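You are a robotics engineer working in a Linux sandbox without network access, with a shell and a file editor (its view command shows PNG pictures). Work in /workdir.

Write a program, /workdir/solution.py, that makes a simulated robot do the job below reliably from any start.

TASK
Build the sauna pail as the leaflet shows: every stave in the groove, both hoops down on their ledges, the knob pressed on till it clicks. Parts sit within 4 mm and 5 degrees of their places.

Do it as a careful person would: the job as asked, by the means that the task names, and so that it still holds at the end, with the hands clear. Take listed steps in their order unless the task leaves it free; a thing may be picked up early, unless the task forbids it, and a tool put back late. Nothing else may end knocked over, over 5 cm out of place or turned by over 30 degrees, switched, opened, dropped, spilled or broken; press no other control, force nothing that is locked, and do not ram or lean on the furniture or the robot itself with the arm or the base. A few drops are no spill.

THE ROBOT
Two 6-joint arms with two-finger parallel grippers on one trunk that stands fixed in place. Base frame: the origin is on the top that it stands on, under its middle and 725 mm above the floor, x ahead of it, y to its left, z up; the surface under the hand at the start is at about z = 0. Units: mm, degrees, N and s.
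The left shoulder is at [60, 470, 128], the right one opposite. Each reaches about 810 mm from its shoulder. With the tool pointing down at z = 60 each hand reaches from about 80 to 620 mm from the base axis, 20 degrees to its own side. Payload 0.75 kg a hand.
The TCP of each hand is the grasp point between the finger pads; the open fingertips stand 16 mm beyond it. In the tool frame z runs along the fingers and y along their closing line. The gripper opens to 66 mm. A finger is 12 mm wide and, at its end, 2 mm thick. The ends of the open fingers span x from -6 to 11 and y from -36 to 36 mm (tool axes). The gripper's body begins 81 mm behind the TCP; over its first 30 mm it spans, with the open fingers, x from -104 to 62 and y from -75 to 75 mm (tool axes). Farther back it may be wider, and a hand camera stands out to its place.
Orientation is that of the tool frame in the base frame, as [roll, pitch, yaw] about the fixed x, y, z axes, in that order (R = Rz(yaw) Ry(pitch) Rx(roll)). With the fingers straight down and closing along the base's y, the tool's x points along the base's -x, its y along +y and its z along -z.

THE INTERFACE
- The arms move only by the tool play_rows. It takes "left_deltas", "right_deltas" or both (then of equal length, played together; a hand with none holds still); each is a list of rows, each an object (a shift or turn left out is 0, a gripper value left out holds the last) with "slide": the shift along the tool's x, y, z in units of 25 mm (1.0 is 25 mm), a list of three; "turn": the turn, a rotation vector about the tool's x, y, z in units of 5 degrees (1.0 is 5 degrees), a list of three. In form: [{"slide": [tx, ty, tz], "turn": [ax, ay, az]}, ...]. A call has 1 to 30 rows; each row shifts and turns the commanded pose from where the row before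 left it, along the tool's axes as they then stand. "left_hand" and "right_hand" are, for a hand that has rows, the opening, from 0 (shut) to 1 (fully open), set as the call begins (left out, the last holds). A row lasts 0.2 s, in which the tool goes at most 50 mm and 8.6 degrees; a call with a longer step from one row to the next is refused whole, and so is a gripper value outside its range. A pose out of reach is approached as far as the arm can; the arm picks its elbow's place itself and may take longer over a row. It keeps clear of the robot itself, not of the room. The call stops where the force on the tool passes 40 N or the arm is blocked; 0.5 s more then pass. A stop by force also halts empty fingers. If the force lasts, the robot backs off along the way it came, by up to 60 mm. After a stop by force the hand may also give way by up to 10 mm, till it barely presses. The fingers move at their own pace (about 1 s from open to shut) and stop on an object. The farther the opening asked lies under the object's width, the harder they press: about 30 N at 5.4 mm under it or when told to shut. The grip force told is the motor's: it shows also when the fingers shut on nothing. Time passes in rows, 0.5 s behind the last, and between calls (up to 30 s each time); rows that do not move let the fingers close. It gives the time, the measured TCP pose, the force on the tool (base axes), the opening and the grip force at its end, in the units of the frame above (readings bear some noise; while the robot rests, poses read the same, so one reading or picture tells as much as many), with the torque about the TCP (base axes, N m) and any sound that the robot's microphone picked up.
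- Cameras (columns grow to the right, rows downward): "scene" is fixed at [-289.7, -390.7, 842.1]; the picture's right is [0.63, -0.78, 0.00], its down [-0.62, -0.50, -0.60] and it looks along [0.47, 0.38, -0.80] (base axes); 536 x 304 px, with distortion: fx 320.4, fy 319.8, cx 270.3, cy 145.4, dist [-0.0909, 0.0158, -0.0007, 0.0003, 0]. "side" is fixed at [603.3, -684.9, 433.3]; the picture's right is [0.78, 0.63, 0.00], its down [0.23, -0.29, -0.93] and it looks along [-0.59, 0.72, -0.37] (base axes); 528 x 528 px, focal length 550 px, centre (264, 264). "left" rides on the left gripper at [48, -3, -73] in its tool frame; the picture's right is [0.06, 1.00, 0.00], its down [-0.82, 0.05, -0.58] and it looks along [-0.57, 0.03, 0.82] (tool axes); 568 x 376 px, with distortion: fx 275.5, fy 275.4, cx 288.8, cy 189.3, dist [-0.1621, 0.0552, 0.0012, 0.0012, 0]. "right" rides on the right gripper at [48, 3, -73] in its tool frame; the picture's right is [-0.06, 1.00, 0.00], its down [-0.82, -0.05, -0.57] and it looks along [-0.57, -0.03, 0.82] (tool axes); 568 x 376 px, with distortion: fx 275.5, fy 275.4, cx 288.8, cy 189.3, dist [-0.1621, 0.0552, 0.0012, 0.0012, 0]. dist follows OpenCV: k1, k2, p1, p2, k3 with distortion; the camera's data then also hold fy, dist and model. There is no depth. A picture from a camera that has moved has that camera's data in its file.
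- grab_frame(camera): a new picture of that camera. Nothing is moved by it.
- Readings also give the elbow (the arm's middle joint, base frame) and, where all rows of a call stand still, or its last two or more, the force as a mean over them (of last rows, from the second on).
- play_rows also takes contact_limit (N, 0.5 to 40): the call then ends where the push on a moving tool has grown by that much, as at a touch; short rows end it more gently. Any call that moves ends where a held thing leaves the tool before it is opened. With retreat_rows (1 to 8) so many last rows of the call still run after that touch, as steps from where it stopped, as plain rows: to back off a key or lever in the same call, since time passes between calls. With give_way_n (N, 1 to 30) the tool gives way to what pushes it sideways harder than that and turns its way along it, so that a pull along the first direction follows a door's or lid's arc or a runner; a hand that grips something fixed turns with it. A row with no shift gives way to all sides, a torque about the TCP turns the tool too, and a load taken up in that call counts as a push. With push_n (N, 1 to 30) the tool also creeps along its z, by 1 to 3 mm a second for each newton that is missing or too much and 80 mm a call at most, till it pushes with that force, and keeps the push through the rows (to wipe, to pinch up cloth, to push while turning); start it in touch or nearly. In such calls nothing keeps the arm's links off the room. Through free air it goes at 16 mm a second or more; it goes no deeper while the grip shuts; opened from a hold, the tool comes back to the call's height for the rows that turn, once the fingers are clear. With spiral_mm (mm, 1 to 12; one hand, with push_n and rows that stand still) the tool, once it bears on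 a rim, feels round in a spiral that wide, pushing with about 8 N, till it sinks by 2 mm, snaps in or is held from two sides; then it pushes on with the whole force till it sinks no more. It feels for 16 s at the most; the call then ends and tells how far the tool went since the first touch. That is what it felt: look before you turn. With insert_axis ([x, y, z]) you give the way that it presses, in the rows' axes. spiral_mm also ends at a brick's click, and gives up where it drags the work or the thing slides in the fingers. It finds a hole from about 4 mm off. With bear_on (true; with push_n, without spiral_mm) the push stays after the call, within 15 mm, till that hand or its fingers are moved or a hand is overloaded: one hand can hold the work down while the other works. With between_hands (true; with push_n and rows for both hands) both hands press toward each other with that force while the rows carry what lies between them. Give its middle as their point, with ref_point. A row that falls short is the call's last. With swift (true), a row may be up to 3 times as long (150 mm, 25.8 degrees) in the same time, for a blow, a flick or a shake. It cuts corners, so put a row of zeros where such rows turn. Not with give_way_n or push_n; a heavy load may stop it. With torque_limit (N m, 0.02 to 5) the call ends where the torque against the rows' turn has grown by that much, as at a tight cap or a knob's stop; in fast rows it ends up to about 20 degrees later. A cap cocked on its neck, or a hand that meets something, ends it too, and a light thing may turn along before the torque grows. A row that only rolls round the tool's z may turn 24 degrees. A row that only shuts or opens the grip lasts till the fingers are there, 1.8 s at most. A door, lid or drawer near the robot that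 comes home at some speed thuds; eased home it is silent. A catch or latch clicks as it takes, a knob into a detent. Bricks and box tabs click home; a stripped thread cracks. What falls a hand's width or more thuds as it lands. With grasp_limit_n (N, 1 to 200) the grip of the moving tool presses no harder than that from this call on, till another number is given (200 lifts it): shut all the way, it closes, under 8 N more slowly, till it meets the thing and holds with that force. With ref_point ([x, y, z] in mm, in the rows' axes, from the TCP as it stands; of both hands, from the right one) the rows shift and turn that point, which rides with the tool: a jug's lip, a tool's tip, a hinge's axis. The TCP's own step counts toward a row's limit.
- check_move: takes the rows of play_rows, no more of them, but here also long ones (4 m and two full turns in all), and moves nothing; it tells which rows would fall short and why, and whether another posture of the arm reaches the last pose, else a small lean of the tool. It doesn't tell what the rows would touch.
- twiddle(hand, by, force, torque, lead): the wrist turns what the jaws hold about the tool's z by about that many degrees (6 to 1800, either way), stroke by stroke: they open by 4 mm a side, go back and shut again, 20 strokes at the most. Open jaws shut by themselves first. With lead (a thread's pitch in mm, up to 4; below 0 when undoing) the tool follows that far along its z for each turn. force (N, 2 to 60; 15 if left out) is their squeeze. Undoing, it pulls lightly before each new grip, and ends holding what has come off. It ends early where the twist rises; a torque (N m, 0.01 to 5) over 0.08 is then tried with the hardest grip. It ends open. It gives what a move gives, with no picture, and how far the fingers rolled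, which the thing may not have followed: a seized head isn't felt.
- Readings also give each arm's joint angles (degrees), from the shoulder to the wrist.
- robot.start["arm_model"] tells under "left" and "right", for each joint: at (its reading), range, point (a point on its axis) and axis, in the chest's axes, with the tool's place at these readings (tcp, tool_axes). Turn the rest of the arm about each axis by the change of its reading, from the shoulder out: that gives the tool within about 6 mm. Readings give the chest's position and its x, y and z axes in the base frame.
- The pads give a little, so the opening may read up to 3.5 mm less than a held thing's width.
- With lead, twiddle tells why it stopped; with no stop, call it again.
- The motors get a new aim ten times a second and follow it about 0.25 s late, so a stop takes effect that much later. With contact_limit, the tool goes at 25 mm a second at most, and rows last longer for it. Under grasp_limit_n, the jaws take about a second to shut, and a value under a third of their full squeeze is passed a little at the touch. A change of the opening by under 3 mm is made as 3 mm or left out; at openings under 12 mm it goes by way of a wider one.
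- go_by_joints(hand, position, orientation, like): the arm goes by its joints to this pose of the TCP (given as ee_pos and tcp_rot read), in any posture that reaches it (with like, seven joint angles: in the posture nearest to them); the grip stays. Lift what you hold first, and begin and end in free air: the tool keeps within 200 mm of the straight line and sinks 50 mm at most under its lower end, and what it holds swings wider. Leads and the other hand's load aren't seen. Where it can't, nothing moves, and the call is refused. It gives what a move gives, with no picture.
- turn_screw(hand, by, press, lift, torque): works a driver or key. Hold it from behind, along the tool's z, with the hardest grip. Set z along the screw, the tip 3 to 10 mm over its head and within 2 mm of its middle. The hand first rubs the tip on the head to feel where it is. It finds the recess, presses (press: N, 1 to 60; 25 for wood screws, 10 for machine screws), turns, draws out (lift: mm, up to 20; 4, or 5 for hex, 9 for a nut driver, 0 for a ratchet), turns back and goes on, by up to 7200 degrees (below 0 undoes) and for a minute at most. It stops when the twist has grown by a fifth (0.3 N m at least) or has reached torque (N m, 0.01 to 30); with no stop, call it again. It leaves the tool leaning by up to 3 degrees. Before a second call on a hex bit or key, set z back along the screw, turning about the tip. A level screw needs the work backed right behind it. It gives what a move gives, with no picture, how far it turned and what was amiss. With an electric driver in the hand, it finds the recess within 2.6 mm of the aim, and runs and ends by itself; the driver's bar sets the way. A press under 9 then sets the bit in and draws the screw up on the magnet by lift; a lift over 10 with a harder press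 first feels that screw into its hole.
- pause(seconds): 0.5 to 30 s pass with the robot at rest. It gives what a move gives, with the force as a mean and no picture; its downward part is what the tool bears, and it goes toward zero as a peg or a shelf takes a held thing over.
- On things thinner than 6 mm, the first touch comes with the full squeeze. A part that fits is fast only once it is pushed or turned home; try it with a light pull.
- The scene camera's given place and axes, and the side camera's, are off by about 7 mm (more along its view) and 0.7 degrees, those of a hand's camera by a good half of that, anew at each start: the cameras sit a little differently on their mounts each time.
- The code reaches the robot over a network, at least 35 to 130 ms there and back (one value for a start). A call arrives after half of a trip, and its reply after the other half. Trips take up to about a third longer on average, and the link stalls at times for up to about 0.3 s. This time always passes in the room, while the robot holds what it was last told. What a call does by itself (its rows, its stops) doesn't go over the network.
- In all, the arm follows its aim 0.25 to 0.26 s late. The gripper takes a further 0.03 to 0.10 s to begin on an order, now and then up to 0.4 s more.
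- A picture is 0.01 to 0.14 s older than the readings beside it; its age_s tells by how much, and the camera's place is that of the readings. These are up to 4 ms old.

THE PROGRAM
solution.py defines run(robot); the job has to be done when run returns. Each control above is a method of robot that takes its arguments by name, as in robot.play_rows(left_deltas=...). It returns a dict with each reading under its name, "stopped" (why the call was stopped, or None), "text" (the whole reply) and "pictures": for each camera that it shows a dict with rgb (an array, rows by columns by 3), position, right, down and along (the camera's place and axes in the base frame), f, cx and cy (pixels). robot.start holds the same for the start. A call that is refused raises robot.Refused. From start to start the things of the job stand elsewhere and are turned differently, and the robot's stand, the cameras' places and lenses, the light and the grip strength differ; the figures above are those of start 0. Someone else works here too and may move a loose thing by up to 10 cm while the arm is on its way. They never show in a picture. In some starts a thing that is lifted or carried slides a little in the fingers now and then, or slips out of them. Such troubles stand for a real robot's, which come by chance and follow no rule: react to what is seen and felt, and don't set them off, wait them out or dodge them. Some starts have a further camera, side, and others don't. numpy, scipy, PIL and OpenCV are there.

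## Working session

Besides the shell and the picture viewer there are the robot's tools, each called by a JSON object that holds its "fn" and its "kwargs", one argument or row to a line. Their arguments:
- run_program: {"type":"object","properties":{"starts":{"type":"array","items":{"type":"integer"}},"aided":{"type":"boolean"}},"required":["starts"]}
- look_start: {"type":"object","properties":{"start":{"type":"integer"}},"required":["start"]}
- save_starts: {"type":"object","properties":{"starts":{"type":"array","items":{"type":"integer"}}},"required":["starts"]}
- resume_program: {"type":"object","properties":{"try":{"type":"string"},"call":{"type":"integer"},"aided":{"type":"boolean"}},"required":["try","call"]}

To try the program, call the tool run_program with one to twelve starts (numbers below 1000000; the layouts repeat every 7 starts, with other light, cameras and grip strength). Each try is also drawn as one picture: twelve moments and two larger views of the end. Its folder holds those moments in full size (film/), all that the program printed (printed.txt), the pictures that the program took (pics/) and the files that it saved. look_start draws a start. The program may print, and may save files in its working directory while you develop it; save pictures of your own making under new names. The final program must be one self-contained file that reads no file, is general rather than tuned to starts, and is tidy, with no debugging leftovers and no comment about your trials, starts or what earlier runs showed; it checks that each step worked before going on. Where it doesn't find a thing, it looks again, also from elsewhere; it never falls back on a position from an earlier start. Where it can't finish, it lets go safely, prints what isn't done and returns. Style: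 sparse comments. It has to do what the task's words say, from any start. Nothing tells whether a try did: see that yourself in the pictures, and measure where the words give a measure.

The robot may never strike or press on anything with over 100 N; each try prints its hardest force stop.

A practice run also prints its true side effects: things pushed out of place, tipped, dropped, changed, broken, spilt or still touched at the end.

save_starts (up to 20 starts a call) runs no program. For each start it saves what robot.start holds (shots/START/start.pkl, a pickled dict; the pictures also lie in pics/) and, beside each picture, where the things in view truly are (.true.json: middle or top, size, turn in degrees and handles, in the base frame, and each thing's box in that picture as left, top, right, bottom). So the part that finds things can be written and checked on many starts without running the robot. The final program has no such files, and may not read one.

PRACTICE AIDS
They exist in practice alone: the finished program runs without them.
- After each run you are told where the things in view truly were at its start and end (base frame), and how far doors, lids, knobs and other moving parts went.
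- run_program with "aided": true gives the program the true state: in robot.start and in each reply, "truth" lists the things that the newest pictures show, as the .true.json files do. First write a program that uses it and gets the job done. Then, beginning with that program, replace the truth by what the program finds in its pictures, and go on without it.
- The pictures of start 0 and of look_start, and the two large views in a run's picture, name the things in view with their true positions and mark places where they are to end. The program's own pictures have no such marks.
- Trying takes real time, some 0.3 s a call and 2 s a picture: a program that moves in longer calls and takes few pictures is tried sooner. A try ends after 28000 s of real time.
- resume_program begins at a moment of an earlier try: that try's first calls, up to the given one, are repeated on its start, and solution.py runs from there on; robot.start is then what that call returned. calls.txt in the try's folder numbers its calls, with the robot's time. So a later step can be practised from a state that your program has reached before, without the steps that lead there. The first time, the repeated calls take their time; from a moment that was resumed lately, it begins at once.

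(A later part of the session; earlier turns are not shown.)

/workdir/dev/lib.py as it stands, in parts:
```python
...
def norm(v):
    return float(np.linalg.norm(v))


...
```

{"fn": "run_program", "kwargs": {
  "starts": [200,201,202,203,204,205,206,207,208,209,210,211]
}}

```text
start 200: the program ran to its end; ended at 843 s after 501 calls; force stops 0; side effects: none; picture: runs/049_start200/film.png
truly, at the start (base frame, mm): pail bottom middle [219.0, -53.0, 16.0], turned -90.0 degrees; handle stave middle [301.0, 198.0, 111.0], turned -95.0 degrees; stave middle [297.0, 148.0, 76.0], turned -95.0 degrees; stave middle [293.0, 98.0, 76.0], turned -95.0 degrees; stave middle [241.0, 203.0, 76.0], turned -95.0 degrees; stave middle [237.0, 153.0, 76.0], turned -95.0 degrees; stave middle [233.0, 103.0, 76.0], turned -95.0 degrees; stave middle [300.0, -250.0, 76.0], turned -88.0 degrees; stave middle [302.0, -300.0, 76.0], turned -88.0 degrees; stave middle [304.0, -350.0, 76.0], turned -88.0 degrees; stave middle [240.0, -252.0, 76.0], turned -88.0 degrees; stave middle [242.0, -302.0, 76.0], turned -88.0 degrees; stave middle [244.0, -352.0, 76.0], turned -88.0 degrees; copper hoop middle [85.0, 207.0, 9.0], turned -94.0 degrees; black hoop middle [86.0, -271.0, 9.0], turned -91.0 degrees; grip knob middle [5.0, -121.0, 14.0], turned -112.0 degrees
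truly, at the end (base frame, mm): pail bottom middle [234.0, -52.0, 16.0], turned -77.0 degrees; handle stave middle [315.0, -32.0, 105.0], turned 14.0 degrees; stave middle [177.0, 7.0, 70.0], turned 133.0 degrees; stave middle [155.0, -29.0, 70.0], turned 163.0 degrees; stave middle [214.0, 28.0, 70.0], turned 104.0 degrees; stave middle [257.0, 28.0, 70.0], turned 74.0 degrees; stave middle [294.0, 6.0, 70.0], turned 44.0 degrees; stave middle [254.0, -132.0, 70.0], turned -77.0 degrees; stave middle [292.0, -112.0, 70.0], turned -47.0 degrees; stave middle [314.0, -75.0, 70.0], turned -16.0 degrees; stave middle [154.0, -71.0, 70.0], turned -166.0 degrees; stave middle [173.0, -109.0, 70.0], turned -136.0 degrees; stave middle [211.0, -131.0, 70.0], turned -107.0 degrees; copper hoop middle [234.0, -52.0, 73.0], turned -6.0 degrees; black hoop middle [235.0, -53.0, 113.0], turned 179.0 degrees; grip knob middle [311.0, -33.0, 205.0], turned 153.0 degrees
The pail is built.

start 201: the program ran to its end; ended at 905 s after 528 calls; force stops 0; side effects: none; picture: runs/049_start201/film.png
truly, at the start (base frame, mm): pail bottom middle [212.0, -37.0, 16.0], turned -86.0 degrees; handle stave middle [311.0, 251.0, 111.0], turned -105.0 degrees; stave middle [298.0, 202.0, 76.0], turned -105.0 degrees; stave middle [285.0, 154.0, 76.0], turned -105.0 degrees; stave middle [253.0, 266.0, 76.0], turned -105.0 degrees; stave middle [240.0, 218.0, 76.0], turned -105.0 degrees; stave middle [227.0, 170.0, 76.0], turned -105.0 degrees; stave middle [288.0, -264.0, 76.0], turned -91.0 degrees; stave middle [287.0, -314.0, 76.0], turned -91.0 degrees; stave middle [286.0, -364.0, 76.0], turned -91.0 degrees; stave middle [228.0, -262.0, 76.0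], turned -91.0 degrees; stave middle [227.0, -312.0, 76.0], turned -91.0 degrees; stave middle [226.0, -362.0, 76.0], turned -91.0 degrees; copper hoop middle [72.0, 201.0, 9.0], turned -92.0 degrees; black hoop middle [71.0, -277.0, 9.0], turned -93.0 degrees; grip knob middle [3.0, -134.0, 14.0], turned -85.0 degrees
truly, at the end (base frame, mm): pail bottom middle [233.0, -11.0, 16.0], turned -74.0 degrees; handle stave middle [313.0, 13.0, 105.0], turned 17.0 degrees; stave middle [172.0, 46.0, 70.0], turned 136.0 degrees; stave middle [152.0, 8.0, 70.0], turned 166.0 degrees; stave middle [209.0, 69.0, 70.0], turned 106.0 degrees; stave middle [253.0, 70.0, 70.0], turned 76.0 degrees; stave middle [290.0, 49.0, 70.0], turned 47.0 degrees; stave middle [313.0, -30.0, 70.0], turned -14.0 degrees; stave middle [293.0, -68.0, 70.0], turned -44.0 degrees; stave middle [256.0, -91.0, 70.0], turned -74.0 degrees; stave middle [213.0, -92.0, 70.0], turned -104.0 degrees; stave middle [176.0, -71.0, 70.0], turned -134.0 degrees; stave middle [154.0, -34.0, 70.0], turned -164.0 degrees; copper hoop middle [233.0, -11.0, 73.0], turned -5.0 degrees; black hoop middle [233.0, -11.0, 113.0], turned 177.0 degrees; grip knob middle [309.0, 12.0, 205.0], turned 167.0 degrees
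The pail is built.

start 202: the program ran to its end; ended at 906 s after 532 calls; force stops 0; side effects: none; picture: runs/049_start202/film.png
truly, at the start (base frame, mm): pail bottom middle [162.0, -15.0, 16.0], turned -88.0 degrees; handle stave middle [264.0, 226.0, 111.0], turned -95.0 degrees; stave middle [260.0, 176.0, 76.0], turned -95.0 degrees; stave middle [256.0, 126.0, 76.0], turned -95.0 degrees; stave middle [204.0, 231.0, 76.0], turned -95.0 degrees; stave middle [200.0, 181.0, 76.0], turned -95.0 degrees; stave middle [196.0, 131.0, 76.0], turned -95.0 degrees; stave middle [238.0, -197.0, 76.0], turned -91.0 degrees; stave middle [238.0, -247.0, 76.0], turned -91.0 degrees; stave middle [237.0, -297.0, 76.0], turned -91.0 degrees; stave middle [178.0, -197.0, 76.0], turned -91.0 degrees; stave middle [178.0, -247.0, 76.0], turned -91.0 degrees; stave middle [177.0, -297.0, 76.0], turned -91.0 degrees; copper hoop middle [23.0, 238.0, 9.0], turned -97.0 degrees; black hoop middle [23.0, -262.0, 9.0], turned -93.0 degrees; grip knob middle [30.0, -118.0, 14.0], turned -83.0 degrees
truly, at the end (base frame, mm): pail bottom middle [227.0, -25.0, 16.0], turned -76.0 degrees; handle stave middle [307.0, -5.0, 105.0], turned 14.0 degrees; stave middle [169.0, 35.0, 70.0], turned 133.0 degrees; stave middle [147.0, -1.0, 70.0], turned 163.0 degrees; stave middle [207.0, 55.0, 70.0], turned 103.0 degrees; stave middle [250.0, 54.0, 70.0], turned 74.0 degrees; stave middle [287.0, 32.0, 70.0], turned 44.0 degrees; stave middle [246.0, -105.0, 70.0], turned -76.0 degrees; stave middle [284.0, -85.0, 70.0], turned -47.0 degrees; stave middle [306.0, -49.0, 70.0], turned -16.0 degrees; stave middle [145.0, -43.0, 70.0], turned -167.0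 degrees; stave middle [165.0, -81.0, 70.0], turned -136.0 degrees; stave middle [201.0, -104.0, 70.0], turned -106.0 degrees; copper hoop middle [227.0, -26.0, 73.0], turned -46.0 degrees; black hoop middle [227.0, -25.0, 113.0], turned -173.0 degrees; grip knob middle [303.0, -6.0, 205.0], turned -177.0 degrees
The pail is built.

start 203: the program ran to its end; ended at 897 s after 524 calls; force stops 0; side effects: none; picture: runs/049_start203/film.png
truly, at the start (base frame, mm): pail bottom middle [186.0, 13.0, 16.0], turned -77.0 degrees; handle stave middle [258.0, 278.0, 111.0], turned -101.0 degrees; stave middle [249.0, 229.0, 76.0], turned -101.0 degrees; stave middle [239.0, 180.0, 76.0], turned -101.0 degrees; stave middle [199.0, 289.0, 76.0], turned -101.0 degrees; stave middle [190.0, 240.0, 76.0], turned -101.0 degrees; stave middle [180.0, 191.0, 76.0], turned -101.0 degrees; stave middle [247.0, -223.0, 76.0], turned -97.0 degrees; stave middle [241.0, -272.0, 76.0], turned -97.0 degrees; stave middle [235.0, -322.0, 76.0], turned -97.0 degrees; stave middle [188.0, -215.0, 76.0], turned -97.0 degrees; stave middle [182.0, -265.0, 76.0], turned -97.0 degrees; stave middle [175.0, -314.0, 76.0], turned -97.0 degrees; copper hoop middle [38.0, 254.0, 9.0], turned -89.0 degrees; black hoop middle [23.0, -251.0, 9.0], turned -84.0 degrees; grip knob middle [18.0, -95.0, 14.0], turned -94.0 degrees
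truly, at the end (base frame, mm): pail bottom middle [240.0, -2.0, 16.0], turned -74.0 degrees; handle stave middle [319.0, 22.0, 105.0], turned 17.0 degrees; stave middle [180.0, 55.0, 70.0], turned 136.0 degrees; stave middle [159.0, 18.0, 70.0], turned 166.0 degrees; stave middle [216.0, 77.0, 70.0], turned 106.0 degrees; stave middle [259.0, 79.0, 70.0], turned 76.0 degrees; stave middle [297.0, 59.0, 70.0], turned 47.0 degrees; stave middle [321.0, -21.0, 70.0], turned -14.0 degrees; stave middle [300.0, -59.0, 70.0], turned -43.0 degrees; stave middle [160.0, -25.0, 70.0], turned -163.0 degrees; stave middle [262.0, -82.0, 70.0], turned -74.0 degrees; stave middle [219.0, -82.0, 70.0], turned -104.0 degrees; stave middle [182.0, -61.0, 70.0], turned -133.0 degrees; copper hoop middle [240.0, -2.0, 73.0], turned -20.0 degrees; black hoop middle [240.0, -2.0, 113.0], turned -175.0 degrees; grip knob middle [316.0, 21.0, 205.0], turned 165.0 degrees
The pail is built.

start 204: the program ran to its end; ended at 887 s after 508 calls; force stops 0; side effects: none; picture: runs/049_start204/film.png
truly, at the start (base frame, mm): pail bottom middle [207.0, -26.0, 16.0], turned -95.0 degrees; handle stave middle [319.0, 233.0, 111.0], turned -106.0 degrees; stave middle [306.0, 185.0, 76.0], turned -106.0 degrees; stave middle [292.0, 137.0, 76.0], turned -106.0 degrees; stave middle [261.0, 249.0, 76.0], turned -106.0 degrees; stave middle [248.0, 201.0, 76.0], turned -106.0 degrees; stave middle [234.0, 153.0, 76.0], turned -106.0 degrees; stave middle [323.0, -232.0, 76.0], turned -93.0 degrees; stave middle [321.0, -282.0, 76.0], turned -93.0 degrees; stave middle [319.0, -332.0, 76.0], turned -93.0 degrees; stave middle [263.0, -229.0, 76.0], turned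 -93.0 degrees; stave middle [261.0, -279.0, 76.0], turned -93.0 degrees; stave middle [259.0, -329.0, 76.0], turned -93.0 degrees; copper hoop middle [73.0, 193.0, 9.0], turned -90.0 degrees; black hoop middle [71.0, -279.0, 9.0], turned -100.0 degrees; grip knob middle [67.0, -137.0, 14.0], turned -73.0 degrees
truly, at the end (base frame, mm): pail bottom middle [240.0, -16.0, 16.0], turned -73.0 degrees; handle stave middle [320.0, 8.0, 105.0], turned 17.0 degrees; stave middle [180.0, 41.0, 70.0], turned 136.0 degrees; stave middle [159.0, 3.0, 70.0], turned 166.0 degrees; stave middle [216.0, 63.0, 70.0], turned 107.0 degrees; stave middle [260.0, 65.0, 70.0], turned 76.0 degrees; stave middle [298.0, 44.0, 70.0], turned 47.0 degrees; stave middle [321.0, -35.0, 70.0], turned -13.0 degrees; stave middle [301.0, -72.0, 70.0], turned -44.0 degrees; stave middle [264.0, -94.0, 70.0], turned -73.0 degrees; stave middle [221.0, -95.0, 70.0], turned -103.0 degrees; stave middle [182.0, -75.0, 70.0], turned -133.0 degrees; stave middle [160.0, -39.0, 70.0], turned -164.0 degrees; copper hoop middle [240.0, -17.0, 73.0], turned -2.0 degrees; black hoop middle [241.0, -16.0, 113.0], turned 170.0 degrees; grip knob middle [316.0, 7.0, 205.0], turned -153.0 degrees
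The pail is built.

start 205: the program ran to its end; ended at 946 s after 544 calls; force stops 0; side effects: none; picture: runs/049_start205/film.png
truly, at the start (base frame, mm): pail bottom middle [218.0, -51.0, 16.0], turned -94.0 degrees; handle stave middle [312.0, 208.0, 111.0], turned -97.0 degrees; stave middle [306.0, 159.0, 76.0], turned -97.0 degrees; stave middle [300.0, 109.0, 76.0], turned -97.0 degrees; stave middle [253.0, 216.0, 76.0], turned -97.0 degrees; stave middle [247.0, 166.0, 76.0], turned -97.0 degrees; stave middle [241.0, 116.0, 76.0], turned -97.0 degrees; stave middle [310.0, -255.0, 76.0], turned -99.0 degrees; stave middle [302.0, -304.0, 76.0], turned -99.0 degrees; stave middle [295.0, -354.0, 76.0], turned -99.0 degrees; stave middle [250.0, -246.0, 76.0], turned -99.0 degrees; stave middle [243.0, -295.0, 76.0], turned -99.0 degrees; stave middle [235.0, -344.0, 76.0], turned -99.0 degrees; copper hoop middle [81.0, 200.0, 9.0], turned -100.0 degrees; black hoop middle [78.0, -279.0, 9.0], turned -80.0 degrees; grip knob middle [32.0, -126.0, 14.0], turned -89.0 degrees
truly, at the end (base frame, mm): pail bottom middle [232.0, -43.0, 16.0], turned -74.0 degrees; handle stave middle [311.0, -18.0, 105.0], turned 17.0 degrees; stave middle [172.0, 15.0, 70.0], turned 136.0 degrees; stave middle [152.0, -22.0, 70.0], turned 166.0 degrees; stave middle [209.0, 37.0, 70.0], turned 106.0 degrees; stave middle [252.0, 38.0, 70.0], turned 77.0 degrees; stave middle [289.0, 18.0, 70.0], turned 47.0 degrees; stave middle [313.0, -61.0, 70.0], turned -13.0 degrees; stave middle [294.0, -98.0, 70.0], turned -44.0 degrees; stave middle [258.0, -122.0, 70.0], turned -74.0 degrees; stave middle [212.0, -122.0, 70.0], turned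 -104.0 degrees; stave middle [174.0, -102.0, 70.0], turned -134.0 degrees; stave middle [152.0, -65.0, 70.0], turned -163.0 degrees; copper hoop middle [232.0, -43.0, 73.0], turned -11.0 degrees; black hoop middle [232.0, -43.0, 113.0], turned -170.0 degrees; grip knob middle [308.0, -19.0, 205.0], turned -178.0 degrees
The pail is built.

start 206: the program ran to its end; ended at 875 s after 516 calls; force stops 0; side effects: none; picture: runs/049_start206/film.png
truly, at the start (base frame, mm): pail bottom middle [203.0, -39.0, 16.0], turned -99.0 degrees; handle stave middle [320.0, 242.0, 111.0], turned -91.0 degrees; stave middle [319.0, 192.0, 76.0], turned -91.0 degrees; stave middle [319.0, 142.0, 76.0], turned -91.0 degrees; stave middle [260.0, 243.0, 76.0], turned -91.0 degrees; stave middle [259.0, 193.0, 76.0], turned -91.0 degrees; stave middle [259.0, 143.0, 76.0], turned -91.0 degrees; stave middle [310.0, -261.0, 76.0], turned -107.0 degrees; stave middle [296.0, -309.0, 76.0], turned -107.0 degrees; stave middle [282.0, -357.0, 76.0], turned -107.0 degrees; stave middle [253.0, -244.0, 76.0], turned -107.0 degrees; stave middle [238.0, -292.0, 76.0], turned -107.0 degrees; stave middle [224.0, -340.0, 76.0], turned -107.0 degrees; copper hoop middle [82.0, 199.0, 9.0], turned -104.0 degrees; black hoop middle [62.0, -266.0, 9.0], turned -90.0 degrees; grip knob middle [-1.0, -117.0, 14.0], turned -90.0 degrees
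truly, at the end (base frame, mm): pail bottom middle [243.0, -12.0, 16.0], turned -73.0 degrees; handle stave middle [323.0, 13.0, 105.0], turned 17.0 degrees; stave middle [183.0, 45.0, 70.0], turned 136.0 degrees; stave middle [163.0, 8.0, 70.0], turned 166.0 degrees; stave middle [219.0, 68.0, 70.0], turned 107.0 degrees; stave middle [262.0, 69.0, 70.0], turned 77.0 degrees; stave middle [300.0, 49.0, 70.0], turned 47.0 degrees; stave middle [324.0, -31.0, 70.0], turned -13.0 degrees; stave middle [304.0, -69.0, 70.0], turned -44.0 degrees; stave middle [267.0, -91.0, 70.0], turned -74.0 degrees; stave middle [224.0, -91.0, 70.0], turned -104.0 degrees; stave middle [186.0, -72.0, 70.0], turned -133.0 degrees; stave middle [164.0, -35.0, 70.0], turned -163.0 degrees; copper hoop middle [244.0, -12.0, 73.0], turned -15.0 degrees; black hoop middle [244.0, -12.0, 113.0], turned 180.0 degrees; grip knob middle [320.0, 12.0, 205.0], turned 160.0 degrees
The pail is built.

start 207: the program ran to its end; ended at 892 s after 533 calls; force stops 0; side effects: none; picture: runs/049_start207/film.png
truly, at the start (base frame, mm): pail bottom middle [219.0, -53.0, 16.0], turned -90.0 degrees; handle stave middle [301.0, 198.0, 111.0], turned -95.0 degrees; stave middle [297.0, 148.0, 76.0], turned -95.0 degrees; stave middle [293.0, 98.0, 76.0], turned -95.0 degrees; stave middle [241.0, 203.0, 76.0], turned -95.0 degrees; stave middle [237.0, 153.0, 76.0], turned -95.0 degrees; stave middle [233.0, 103.0, 76.0], turned -95.0 degrees; stave middle [300.0, -250.0, 76.0], turned -88.0 degrees; stave middle [302.0, -300.0, 76.0], turned -88.0 degrees; stave middle [304.0, -350.0, 76.0], turned -88.0 degrees; stave middle [240.0, -252.0, 76.0], turned -88.0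 degrees; stave middle [242.0, -302.0, 76.0], turned -88.0 degrees; stave middle [244.0, -352.0, 76.0], turned -88.0 degrees; copper hoop middle [85.0, 207.0, 9.0], turned -94.0 degrees; black hoop middle [86.0, -271.0, 9.0], turned -91.0 degrees; grip knob middle [5.0, -121.0, 14.0], turned -112.0 degrees
truly, at the end (base frame, mm): pail bottom middle [235.0, -50.0, 16.0], turned -77.0 degrees; handle stave middle [316.0, -32.0, 105.0], turned 13.0 degrees; stave middle [178.0, 10.0, 70.0], turned 132.0 degrees; stave middle [156.0, -26.0, 70.0], turned 162.0 degrees; stave middle [217.0, 30.0, 70.0], turned 103.0 degrees; stave middle [261.0, 29.0, 70.0], turned 73.0 degrees; stave middle [297.0, 6.0, 70.0], turned 43.0 degrees; stave middle [252.0, -131.0, 70.0], turned -77.0 degrees; stave middle [291.0, -112.0, 70.0], turned -48.0 degrees; stave middle [315.0, -75.0, 70.0], turned -17.0 degrees; stave middle [154.0, -68.0, 70.0], turned -168.0 degrees; stave middle [174.0, -106.0, 70.0], turned -138.0 degrees; stave middle [209.0, -129.0, 70.0], turned -107.0 degrees; copper hoop middle [235.0, -50.0, 73.0], turned -6.0 degrees; black hoop middle [236.0, -50.0, 113.0], turned 178.0 degrees; grip knob middle [313.0, -33.0, 205.0], turned 153.0 degrees
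The pail is built.

start 208: the program ran to its end; ended at 884 s after 517 calls; force stops 0; side effects: none; picture: runs/049_start208/film.png
truly, at the start (base frame, mm): pail bottom middle [212.0, -37.0, 16.0], turned -86.0 degrees; handle stave middle [311.0, 251.0, 111.0], turned -105.0 degrees; stave middle [298.0, 202.0, 76.0], turned -105.0 degrees; stave middle [285.0, 154.0, 76.0], turned -105.0 degrees; stave middle [253.0, 266.0, 76.0], turned -105.0 degrees; stave middle [240.0, 218.0, 76.0], turned -105.0 degrees; stave middle [227.0, 170.0, 76.0], turned -105.0 degrees; stave middle [288.0, -263.0, 76.0], turned -91.0 degrees; stave middle [287.0, -313.0, 76.0], turned -91.0 degrees; stave middle [286.0, -363.0, 76.0], turned -91.0 degrees; stave middle [228.0, -262.0, 76.0], turned -91.0 degrees; stave middle [227.0, -312.0, 76.0], turned -91.0 degrees; stave middle [226.0, -362.0, 76.0], turned -91.0 degrees; copper hoop middle [72.0, 201.0, 9.0], turned -92.0 degrees; black hoop middle [71.0, -277.0, 9.0], turned -93.0 degrees; grip knob middle [3.0, -134.0, 14.0], turned -85.0 degrees
truly, at the end (base frame, mm): pail bottom middle [233.0, -10.0, 16.0], turned -74.0 degrees; handle stave middle [313.0, 12.0, 105.0], turned 15.0 degrees; stave middle [173.0, 48.0, 70.0], turned 135.0 degrees; stave middle [153.0, 11.0, 70.0], turned 166.0 degrees; stave middle [210.0, 70.0, 70.0], turned 106.0 degrees; stave middle [253.0, 71.0, 70.0], turned 76.0 degrees; stave middle [291.0, 50.0, 70.0], turned 46.0 degrees; stave middle [313.0, -31.0, 70.0], turned -14.0 degrees; stave middle [293.0, -68.0, 70.0], turned -45.0 degrees; stave middle [256.0, -89.0, 70.0], turned -74.0 degrees; stave middle [212.0, -88.0, 70.0], turned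 -104.0 degrees; stave middle [174.0, -68.0, 70.0], turned -134.0 degrees; stave middle [153.0, -32.0, 70.0], turned -164.0 degrees; copper hoop middle [233.0, -10.0, 73.0], turned -5.0 degrees; black hoop middle [233.0, -10.0, 113.0], turned 177.0 degrees; grip knob middle [309.0, 11.0, 205.0], turned 163.0 degrees
The pail is built.

start 209: the program ran to its end; ended at 883 s after 519 calls; force stops 0; side effects: none; picture: runs/049_start209/film.png
truly, at the start (base frame, mm): pail bottom middle [162.0, -15.0, 16.0], turned -88.0 degrees; handle stave middle [264.0, 226.0, 111.0], turned -95.0 degrees; stave middle [260.0, 176.0, 76.0], turned -95.0 degrees; stave middle [256.0, 126.0, 76.0], turned -95.0 degrees; stave middle [204.0, 231.0, 76.0], turned -95.0 degrees; stave middle [200.0, 181.0, 76.0], turned -95.0 degrees; stave middle [196.0, 131.0, 76.0], turned -95.0 degrees; stave middle [238.0, -197.0, 76.0], turned -91.0 degrees; stave middle [238.0, -247.0, 76.0], turned -91.0 degrees; stave middle [237.0, -297.0, 76.0], turned -91.0 degrees; stave middle [178.0, -197.0, 76.0], turned -91.0 degrees; stave middle [178.0, -247.0, 76.0], turned -91.0 degrees; stave middle [177.0, -297.0, 76.0], turned -91.0 degrees; copper hoop middle [23.0, 238.0, 9.0], turned -97.0 degrees; black hoop middle [23.0, -262.0, 9.0], turned -93.0 degrees; grip knob middle [30.0, -118.0, 14.0], turned -83.0 degrees
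truly, at the end (base frame, mm): pail bottom middle [230.0, -23.0, 16.0], turned -78.0 degrees; handle stave middle [311.0, -5.0, 105.0], turned 13.0 degrees; stave middle [175.0, 38.0, 70.0], turned 132.0 degrees; stave middle [151.0, 3.0, 70.0], turned 163.0 degrees; stave middle [213.0, 57.0, 70.0], turned 102.0 degrees; stave middle [256.0, 56.0, 70.0], turned 72.0 degrees; stave middle [291.0, 33.0, 70.0], turned 42.0 degrees; stave middle [247.0, -104.0, 70.0], turned -78.0 degrees; stave middle [286.0, -85.0, 70.0], turned -49.0 degrees; stave middle [309.0, -49.0, 70.0], turned -17.0 degrees; stave middle [149.0, -40.0, 70.0], turned -168.0 degrees; stave middle [167.0, -78.0, 70.0], turned -138.0 degrees; stave middle [204.0, -101.0, 70.0], turned -108.0 degrees; copper hoop middle [230.0, -23.0, 73.0], turned -46.0 degrees; black hoop middle [230.0, -24.0, 113.0], turned 176.0 degrees; grip knob middle [307.0, -6.0, 205.0], turned -177.0 degrees
The pail is built.

start 210: the program ran to its end; ended at 877 s after 526 calls; force stops 0; side effects: none; picture: runs/049_start210/film.png
truly, at the start (base frame, mm): pail bottom middle [186.0, 13.0, 16.0], turned -77.0 degrees; handle stave middle [258.0, 278.0, 111.0], turned -101.0 degrees; stave middle [249.0, 229.0, 76.0], turned -101.0 degrees; stave middle [239.0, 180.0, 76.0], turned -101.0 degrees; stave middle [199.0, 289.0, 76.0], turned -101.0 degrees; stave middle [190.0, 240.0, 76.0], turned -101.0 degrees; stave middle [180.0, 191.0, 76.0], turned -101.0 degrees; stave middle [247.0, -223.0, 76.0], turned -97.0 degrees; stave middle [241.0, -272.0, 76.0], turned -97.0 degrees; stave middle [235.0, -322.0, 76.0], turned -97.0 degrees; stave middle [188.0, -215.0, 76.0],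 turned -97.0 degrees; stave middle [182.0, -265.0, 76.0], turned -97.0 degrees; stave middle [175.0, -314.0, 76.0], turned -97.0 degrees; copper hoop middle [38.0, 254.0, 9.0], turned -89.0 degrees; black hoop middle [23.0, -251.0, 9.0], turned -84.0 degrees; grip knob middle [18.0, -95.0, 14.0], turned -94.0 degrees
truly, at the end (base frame, mm): pail bottom middle [241.0, 0.0, 16.0], turned -75.0 degrees; handle stave middle [321.0, 21.0, 105.0], turned 14.0 degrees; stave middle [183.0, 59.0, 70.0], turned 135.0 degrees; stave middle [161.0, 22.0, 70.0], turned 164.0 degrees; stave middle [220.0, 80.0, 70.0], turned 104.0 degrees; stave middle [263.0, 80.0, 70.0], turned 75.0 degrees; stave middle [300.0, 58.0, 70.0], turned 45.0 degrees; stave middle [321.0, -22.0, 70.0], turned -15.0 degrees; stave middle [300.0, -58.0, 70.0], turned -46.0 degrees; stave middle [160.0, -20.0, 70.0], turned -165.0 degrees; stave middle [262.0, -79.0, 70.0], turned -75.0 degrees; stave middle [219.0, -79.0, 70.0], turned -105.0 degrees; stave middle [181.0, -58.0, 70.0], turned -135.0 degrees; copper hoop middle [241.0, -1.0, 73.0], turned -11.0 degrees; black hoop middle [241.0, -1.0, 113.0], turned -136.0 degrees; grip knob middle [317.0, 20.0, 205.0], turned 170.0 degrees
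The pail is built.

start 211: the program ran to its end; ended at 898 s after 530 calls; force stops 0; side effects: none; picture: runs/049_start211/film.png
truly, at the start (base frame, mm): pail bottom middle [207.0, -26.0, 16.0], turned -95.0 degrees; handle stave middle [319.0, 233.0, 111.0], turned -106.0 degrees; stave middle [306.0, 185.0, 76.0], turned -106.0 degrees; stave middle [292.0, 137.0, 76.0], turned -106.0 degrees; stave middle [261.0, 249.0, 76.0], turned -106.0 degrees; stave middle [248.0, 201.0, 76.0], turned -106.0 degrees; stave middle [234.0, 153.0, 76.0], turned -106.0 degrees; stave middle [323.0, -232.0, 76.0], turned -93.0 degrees; stave middle [321.0, -282.0, 76.0], turned -93.0 degrees; stave middle [319.0, -332.0, 76.0], turned -93.0 degrees; stave middle [264.0, -229.0, 76.0], turned -93.0 degrees; stave middle [261.0, -279.0, 76.0], turned -93.0 degrees; stave middle [259.0, -329.0, 76.0], turned -93.0 degrees; copper hoop middle [73.0, 193.0, 9.0], turned -90.0 degrees; black hoop middle [71.0, -279.0, 9.0], turned -100.0 degrees; grip knob middle [67.0, -137.0, 14.0], turned -73.0 degrees
truly, at the end (base frame, mm): pail bottom middle [239.0, -14.0, 16.0], turned -73.0 degrees; handle stave middle [319.0, 11.0, 105.0], turned 17.0 degrees; stave middle [179.0, 43.0, 70.0], turned 136.0 degrees; stave middle [159.0, 6.0, 70.0], turned 166.0 degrees; stave middle [215.0, 66.0, 70.0], turned 106.0 degrees; stave middle [258.0, 67.0, 70.0], turned 77.0 degrees; stave middle [296.0, 47.0, 70.0], turned 47.0 degrees; stave middle [320.0, -32.0, 70.0], turned -13.0 degrees; stave middle [301.0, -70.0, 70.0], turned -43.0 degrees; stave middle [264.0, -93.0, 70.0], turned -73.0 degrees; stave middle [221.0, -94.0, 70.0], turned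 -103.0 degrees; stave middle [182.0, -73.0, 70.0], turned -133.0 degrees; stave middle [160.0, -37.0, 70.0], turned -163.0 degrees; copper hoop middle [239.0, -14.0, 73.0], turned -4.0 degrees; black hoop middle [239.0, -14.0, 113.0], turned 172.0 degrees; grip knob middle [315.0, 10.0, 205.0], turned -152.0 degrees
Trying again, as the black hoop slipped out of the right hand.
The pail is built.
```

```bash
cd /workdir; ls runs/049_start202; ls runs/049_start202/film; grep -il 'snap\|click' runs/049_start202/* 2>/dev/null; tail -12 runs/049_start202/calls.txt | cut -c1-200
```

```text
calls.txt
film
film.png
pics
printed.txt
solution.py
00_0s.png
01_35s.png
02_69s.png
03_106s.png
04_150s.png
05_213s.png
06_342s.png
07_473s.png
08_617s.png
09_708s.png
10_807s.png
11_906s.png
runs/049_start202/solution.py
521 890.9 s play_rows
522 892.0 s play_rows
523 893.2 s play_rows
524 894.3 s play_rows
525 895.5 s play_rows
526 896.7 s play_rows
527 897.8 s play_rows
528 899.0 s play_rows
529 900.6 s play_rows
530 902.1 s play_rows
531 903.1 s play_rows
532 906.5 s play_rows
```

View /workdir/runs/049_start202/film.png

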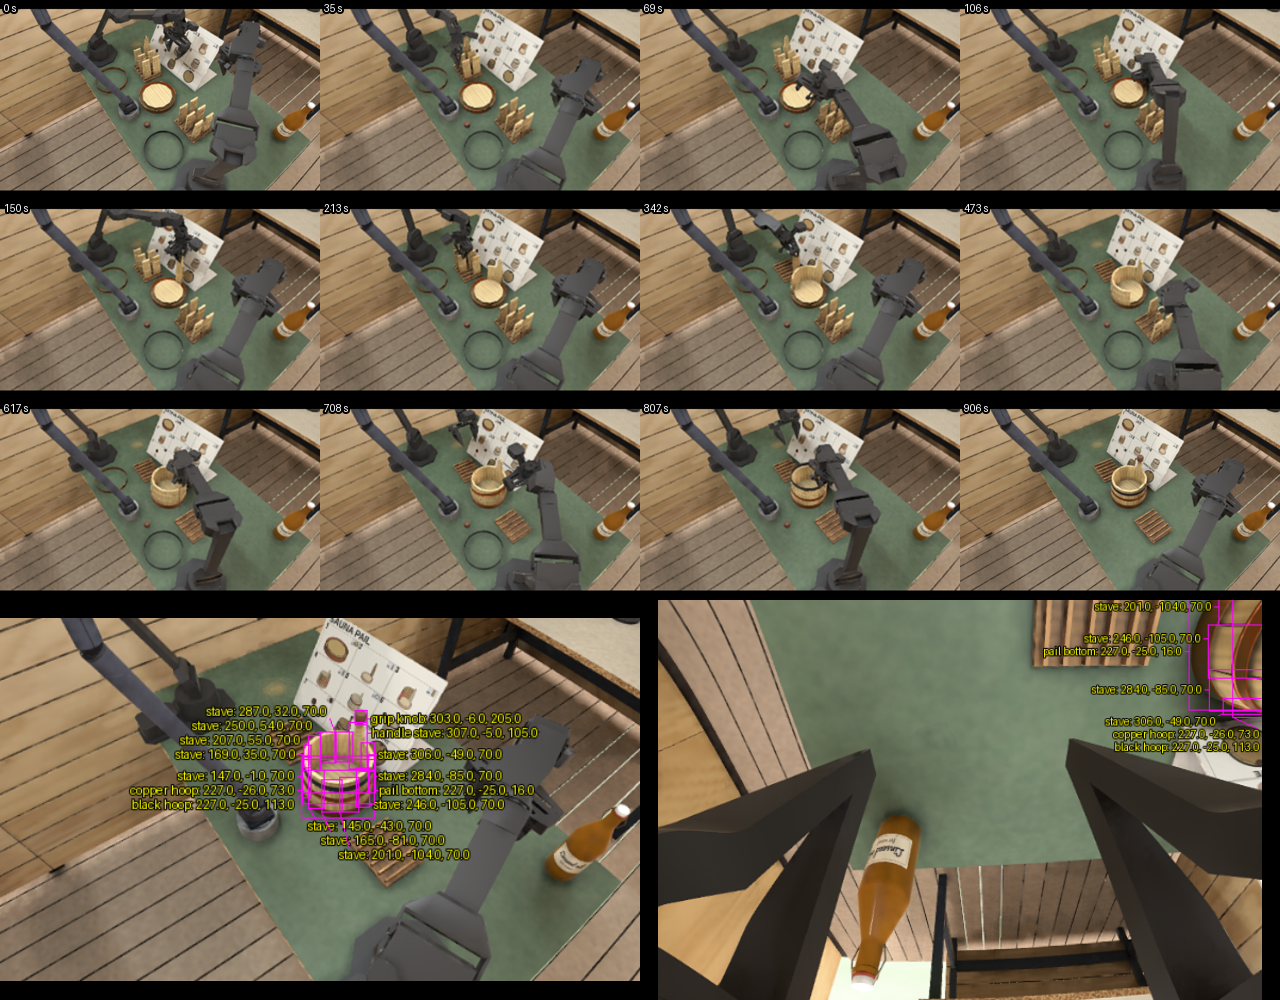

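```bash
cd /workdir/dev; cat > n2.py <<'E'
import numpy as np
# bottom x y yaw | handle, 11 staves: x y yaw | copper x y, black x y, knob x y
D={200:"234 -52 -77|315 -32 14 177 7 133 155 -29 163 214 28 104 257 28 74 294 6 44 254 -132 -77 292 -112 -47 314 -75 -16 154 -71 -166 173 -109 -136 211 -131 -107|234 -52 235 -53 311 -33",
201:"233 -11 -74|313 13 17 172 46 136 152 8 166 209 69 106 253 70 76 290 49 47 313 -30 -14 293 -68 -44 256 -91 -74 213 -92 -104 176 -71 -134 154 -34 -164|233 -11 233 -11 309 12",
202:"227 -25 -76|307 -5 14 169 35 133 147 -1 163 207 55 103 250 54 74 287 32 44 246 -105 -76 284 -85 -47 306 -49 -16 145 -43 -167 165 -81 -136 201 -104 -106|227 -26 227 -25 303 -6",
203:"240 -2 -74|319 22 17 180 55 136 159 18 166 216 77 106 259 79 76 297 59 47 321 -21 -14 300 -59 -43 160 -25 -163 262 -82 -74 219 -82 -104 182 -61 -133|240 -2 240 -2 316 21",
204:"240 -16 -73|320 8 17 180 41 136 159 3 166 216 63 107 260 65 76 298 44 47 321 -35 -13 301 -72 -44 264 -94 -73 221 -95 -103 182 -75 -133 160 -39 -164|240 -17 241 -16 316 7",
205:"232 -43 -74|311 -18 17 172 15 136 152 -22 166 209 37 106 252 38 77 289 18 47 313 -61 -13 294 -98 -44 258 -122 -74 212 -122 -104 174 -102 -134 152 -65 -163|232 -43 232 -43 308 -19",
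206:"243 -12 -73|323 13 17 183 45 136 163 8 166 219 68 107 262 69 77 300 49 47 324 -31 -13 304 -69 -44 267 -91 -74 224 -91 -104 186 -72 -133 164 -35 -163|244 -12 244 -12 320 12",
207:"235 -50 -77|316 -32 13 178 10 132 156 -26 162 217 30 103 261 29 73 297 6 43 252 -131 -77 291 -112 -48 315 -75 -17 154 -68 -168 174 -106 -138 209 -129 -107|235 -50 236 -50 313 -33",
208:"233 -10 -74|313 12 15 173 48 135 153 11 166 210 70 106 253 71 76 291 50 46 313 -31 -14 293 -68 -45 256 -89 -74 212 -88 -104 174 -68 -134 153 -32 -164|233 -10 233 -10 309 11",
209:"230 -23 -78|311 -5 13 175 38 132 151 3 163 213 57 102 256 56 72 291 33 42 247 -104 -78 286 -85 -49 309 -49 -17 149 -40 -168 167 -78 -138 204 -101 -108|230 -23 230 -24 307 -6",
210:"241 0 -75|321 21 14 183 59 135 161 22 164 220 80 104 263 80 75 300 58 45 321 -22 -15 300 -58 -46 160 -20 -165 262 -79 -75 219 -79 -105 181 -58 -135|241 -1 241 -1 317 20",
211:"239 -14 -73|319 11 17 179 43 136 159 6 166 215 66 106 258 67 77 296 47 47 320 -32 -13 301 -70 -43 264 -93 -73 221 -94 -103 182 -73 -133 160 -37 -163|239 -14 239 -14 315 10"}
def check(D):
  for s,t in D.items():
    b,st,r=[np.array(x.split(),float) for x in t.split('|')]; st=st.reshape(-1,3); r=r.reshape(-1,2)
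    k=np.round((st[:,2]-b[2])/30); a=np.radians(b[2]+30*k); u=np.c_[np.cos(a),np.sin(a)]
    print(s,'slots',len(set(k%12)),'stave off %.1f mm, %.0f deg'%(np.linalg.norm(st[:,:2]-b[:2]-82.7*u,axis=1).max(),abs(st[:,2]-b[2]-30*k).max()),'hoops %.1f'%np.linalg.norm(r[:2]-b[:2],axis=1).max(),'knob %.1f'%np.linalg.norm(r[2]-b[:2]-79.4*u[0]))
if __name__=='__main__': check(D)
E
python3 n2.py
```

```text
200 slots 12 stave off 1.7 mm, 1 deg hoops 1.4 knob 1.2
201 slots 12 stave off 1.6 mm, 1 deg hoops 0.0 knob 1.2
202 slots 12 stave off 3.2 mm, 1 deg hoops 1.0 knob 1.1
203 slots 12 stave off 1.6 mm, 1 deg hoops 0.0 knob 1.2
204 slots 12 stave off 2.2 mm, 1 deg hoops 1.0 knob 0.2
205 slots 12 stave off 3.5 mm, 1 deg hoops 0.0 knob 2.1
206 slots 12 stave off 1.6 mm, 1 deg hoops 1.0 knob 1.3
207 slots 12 stave off 1.8 mm, 1 deg hoops 1.0 knob 1.1
208 slots 12 stave off 2.5 mm, 1 deg hoops 0.0 knob 0.9
209 slots 12 stave off 1.6 mm, 1 deg hoops 1.0 knob 0.8
210 slots 12 stave off 1.8 mm, 1 deg hoops 1.0 knob 0.9
211 slots 12 stave off 1.6 mm, 1 deg hoops 0.0 knob 0.8
```

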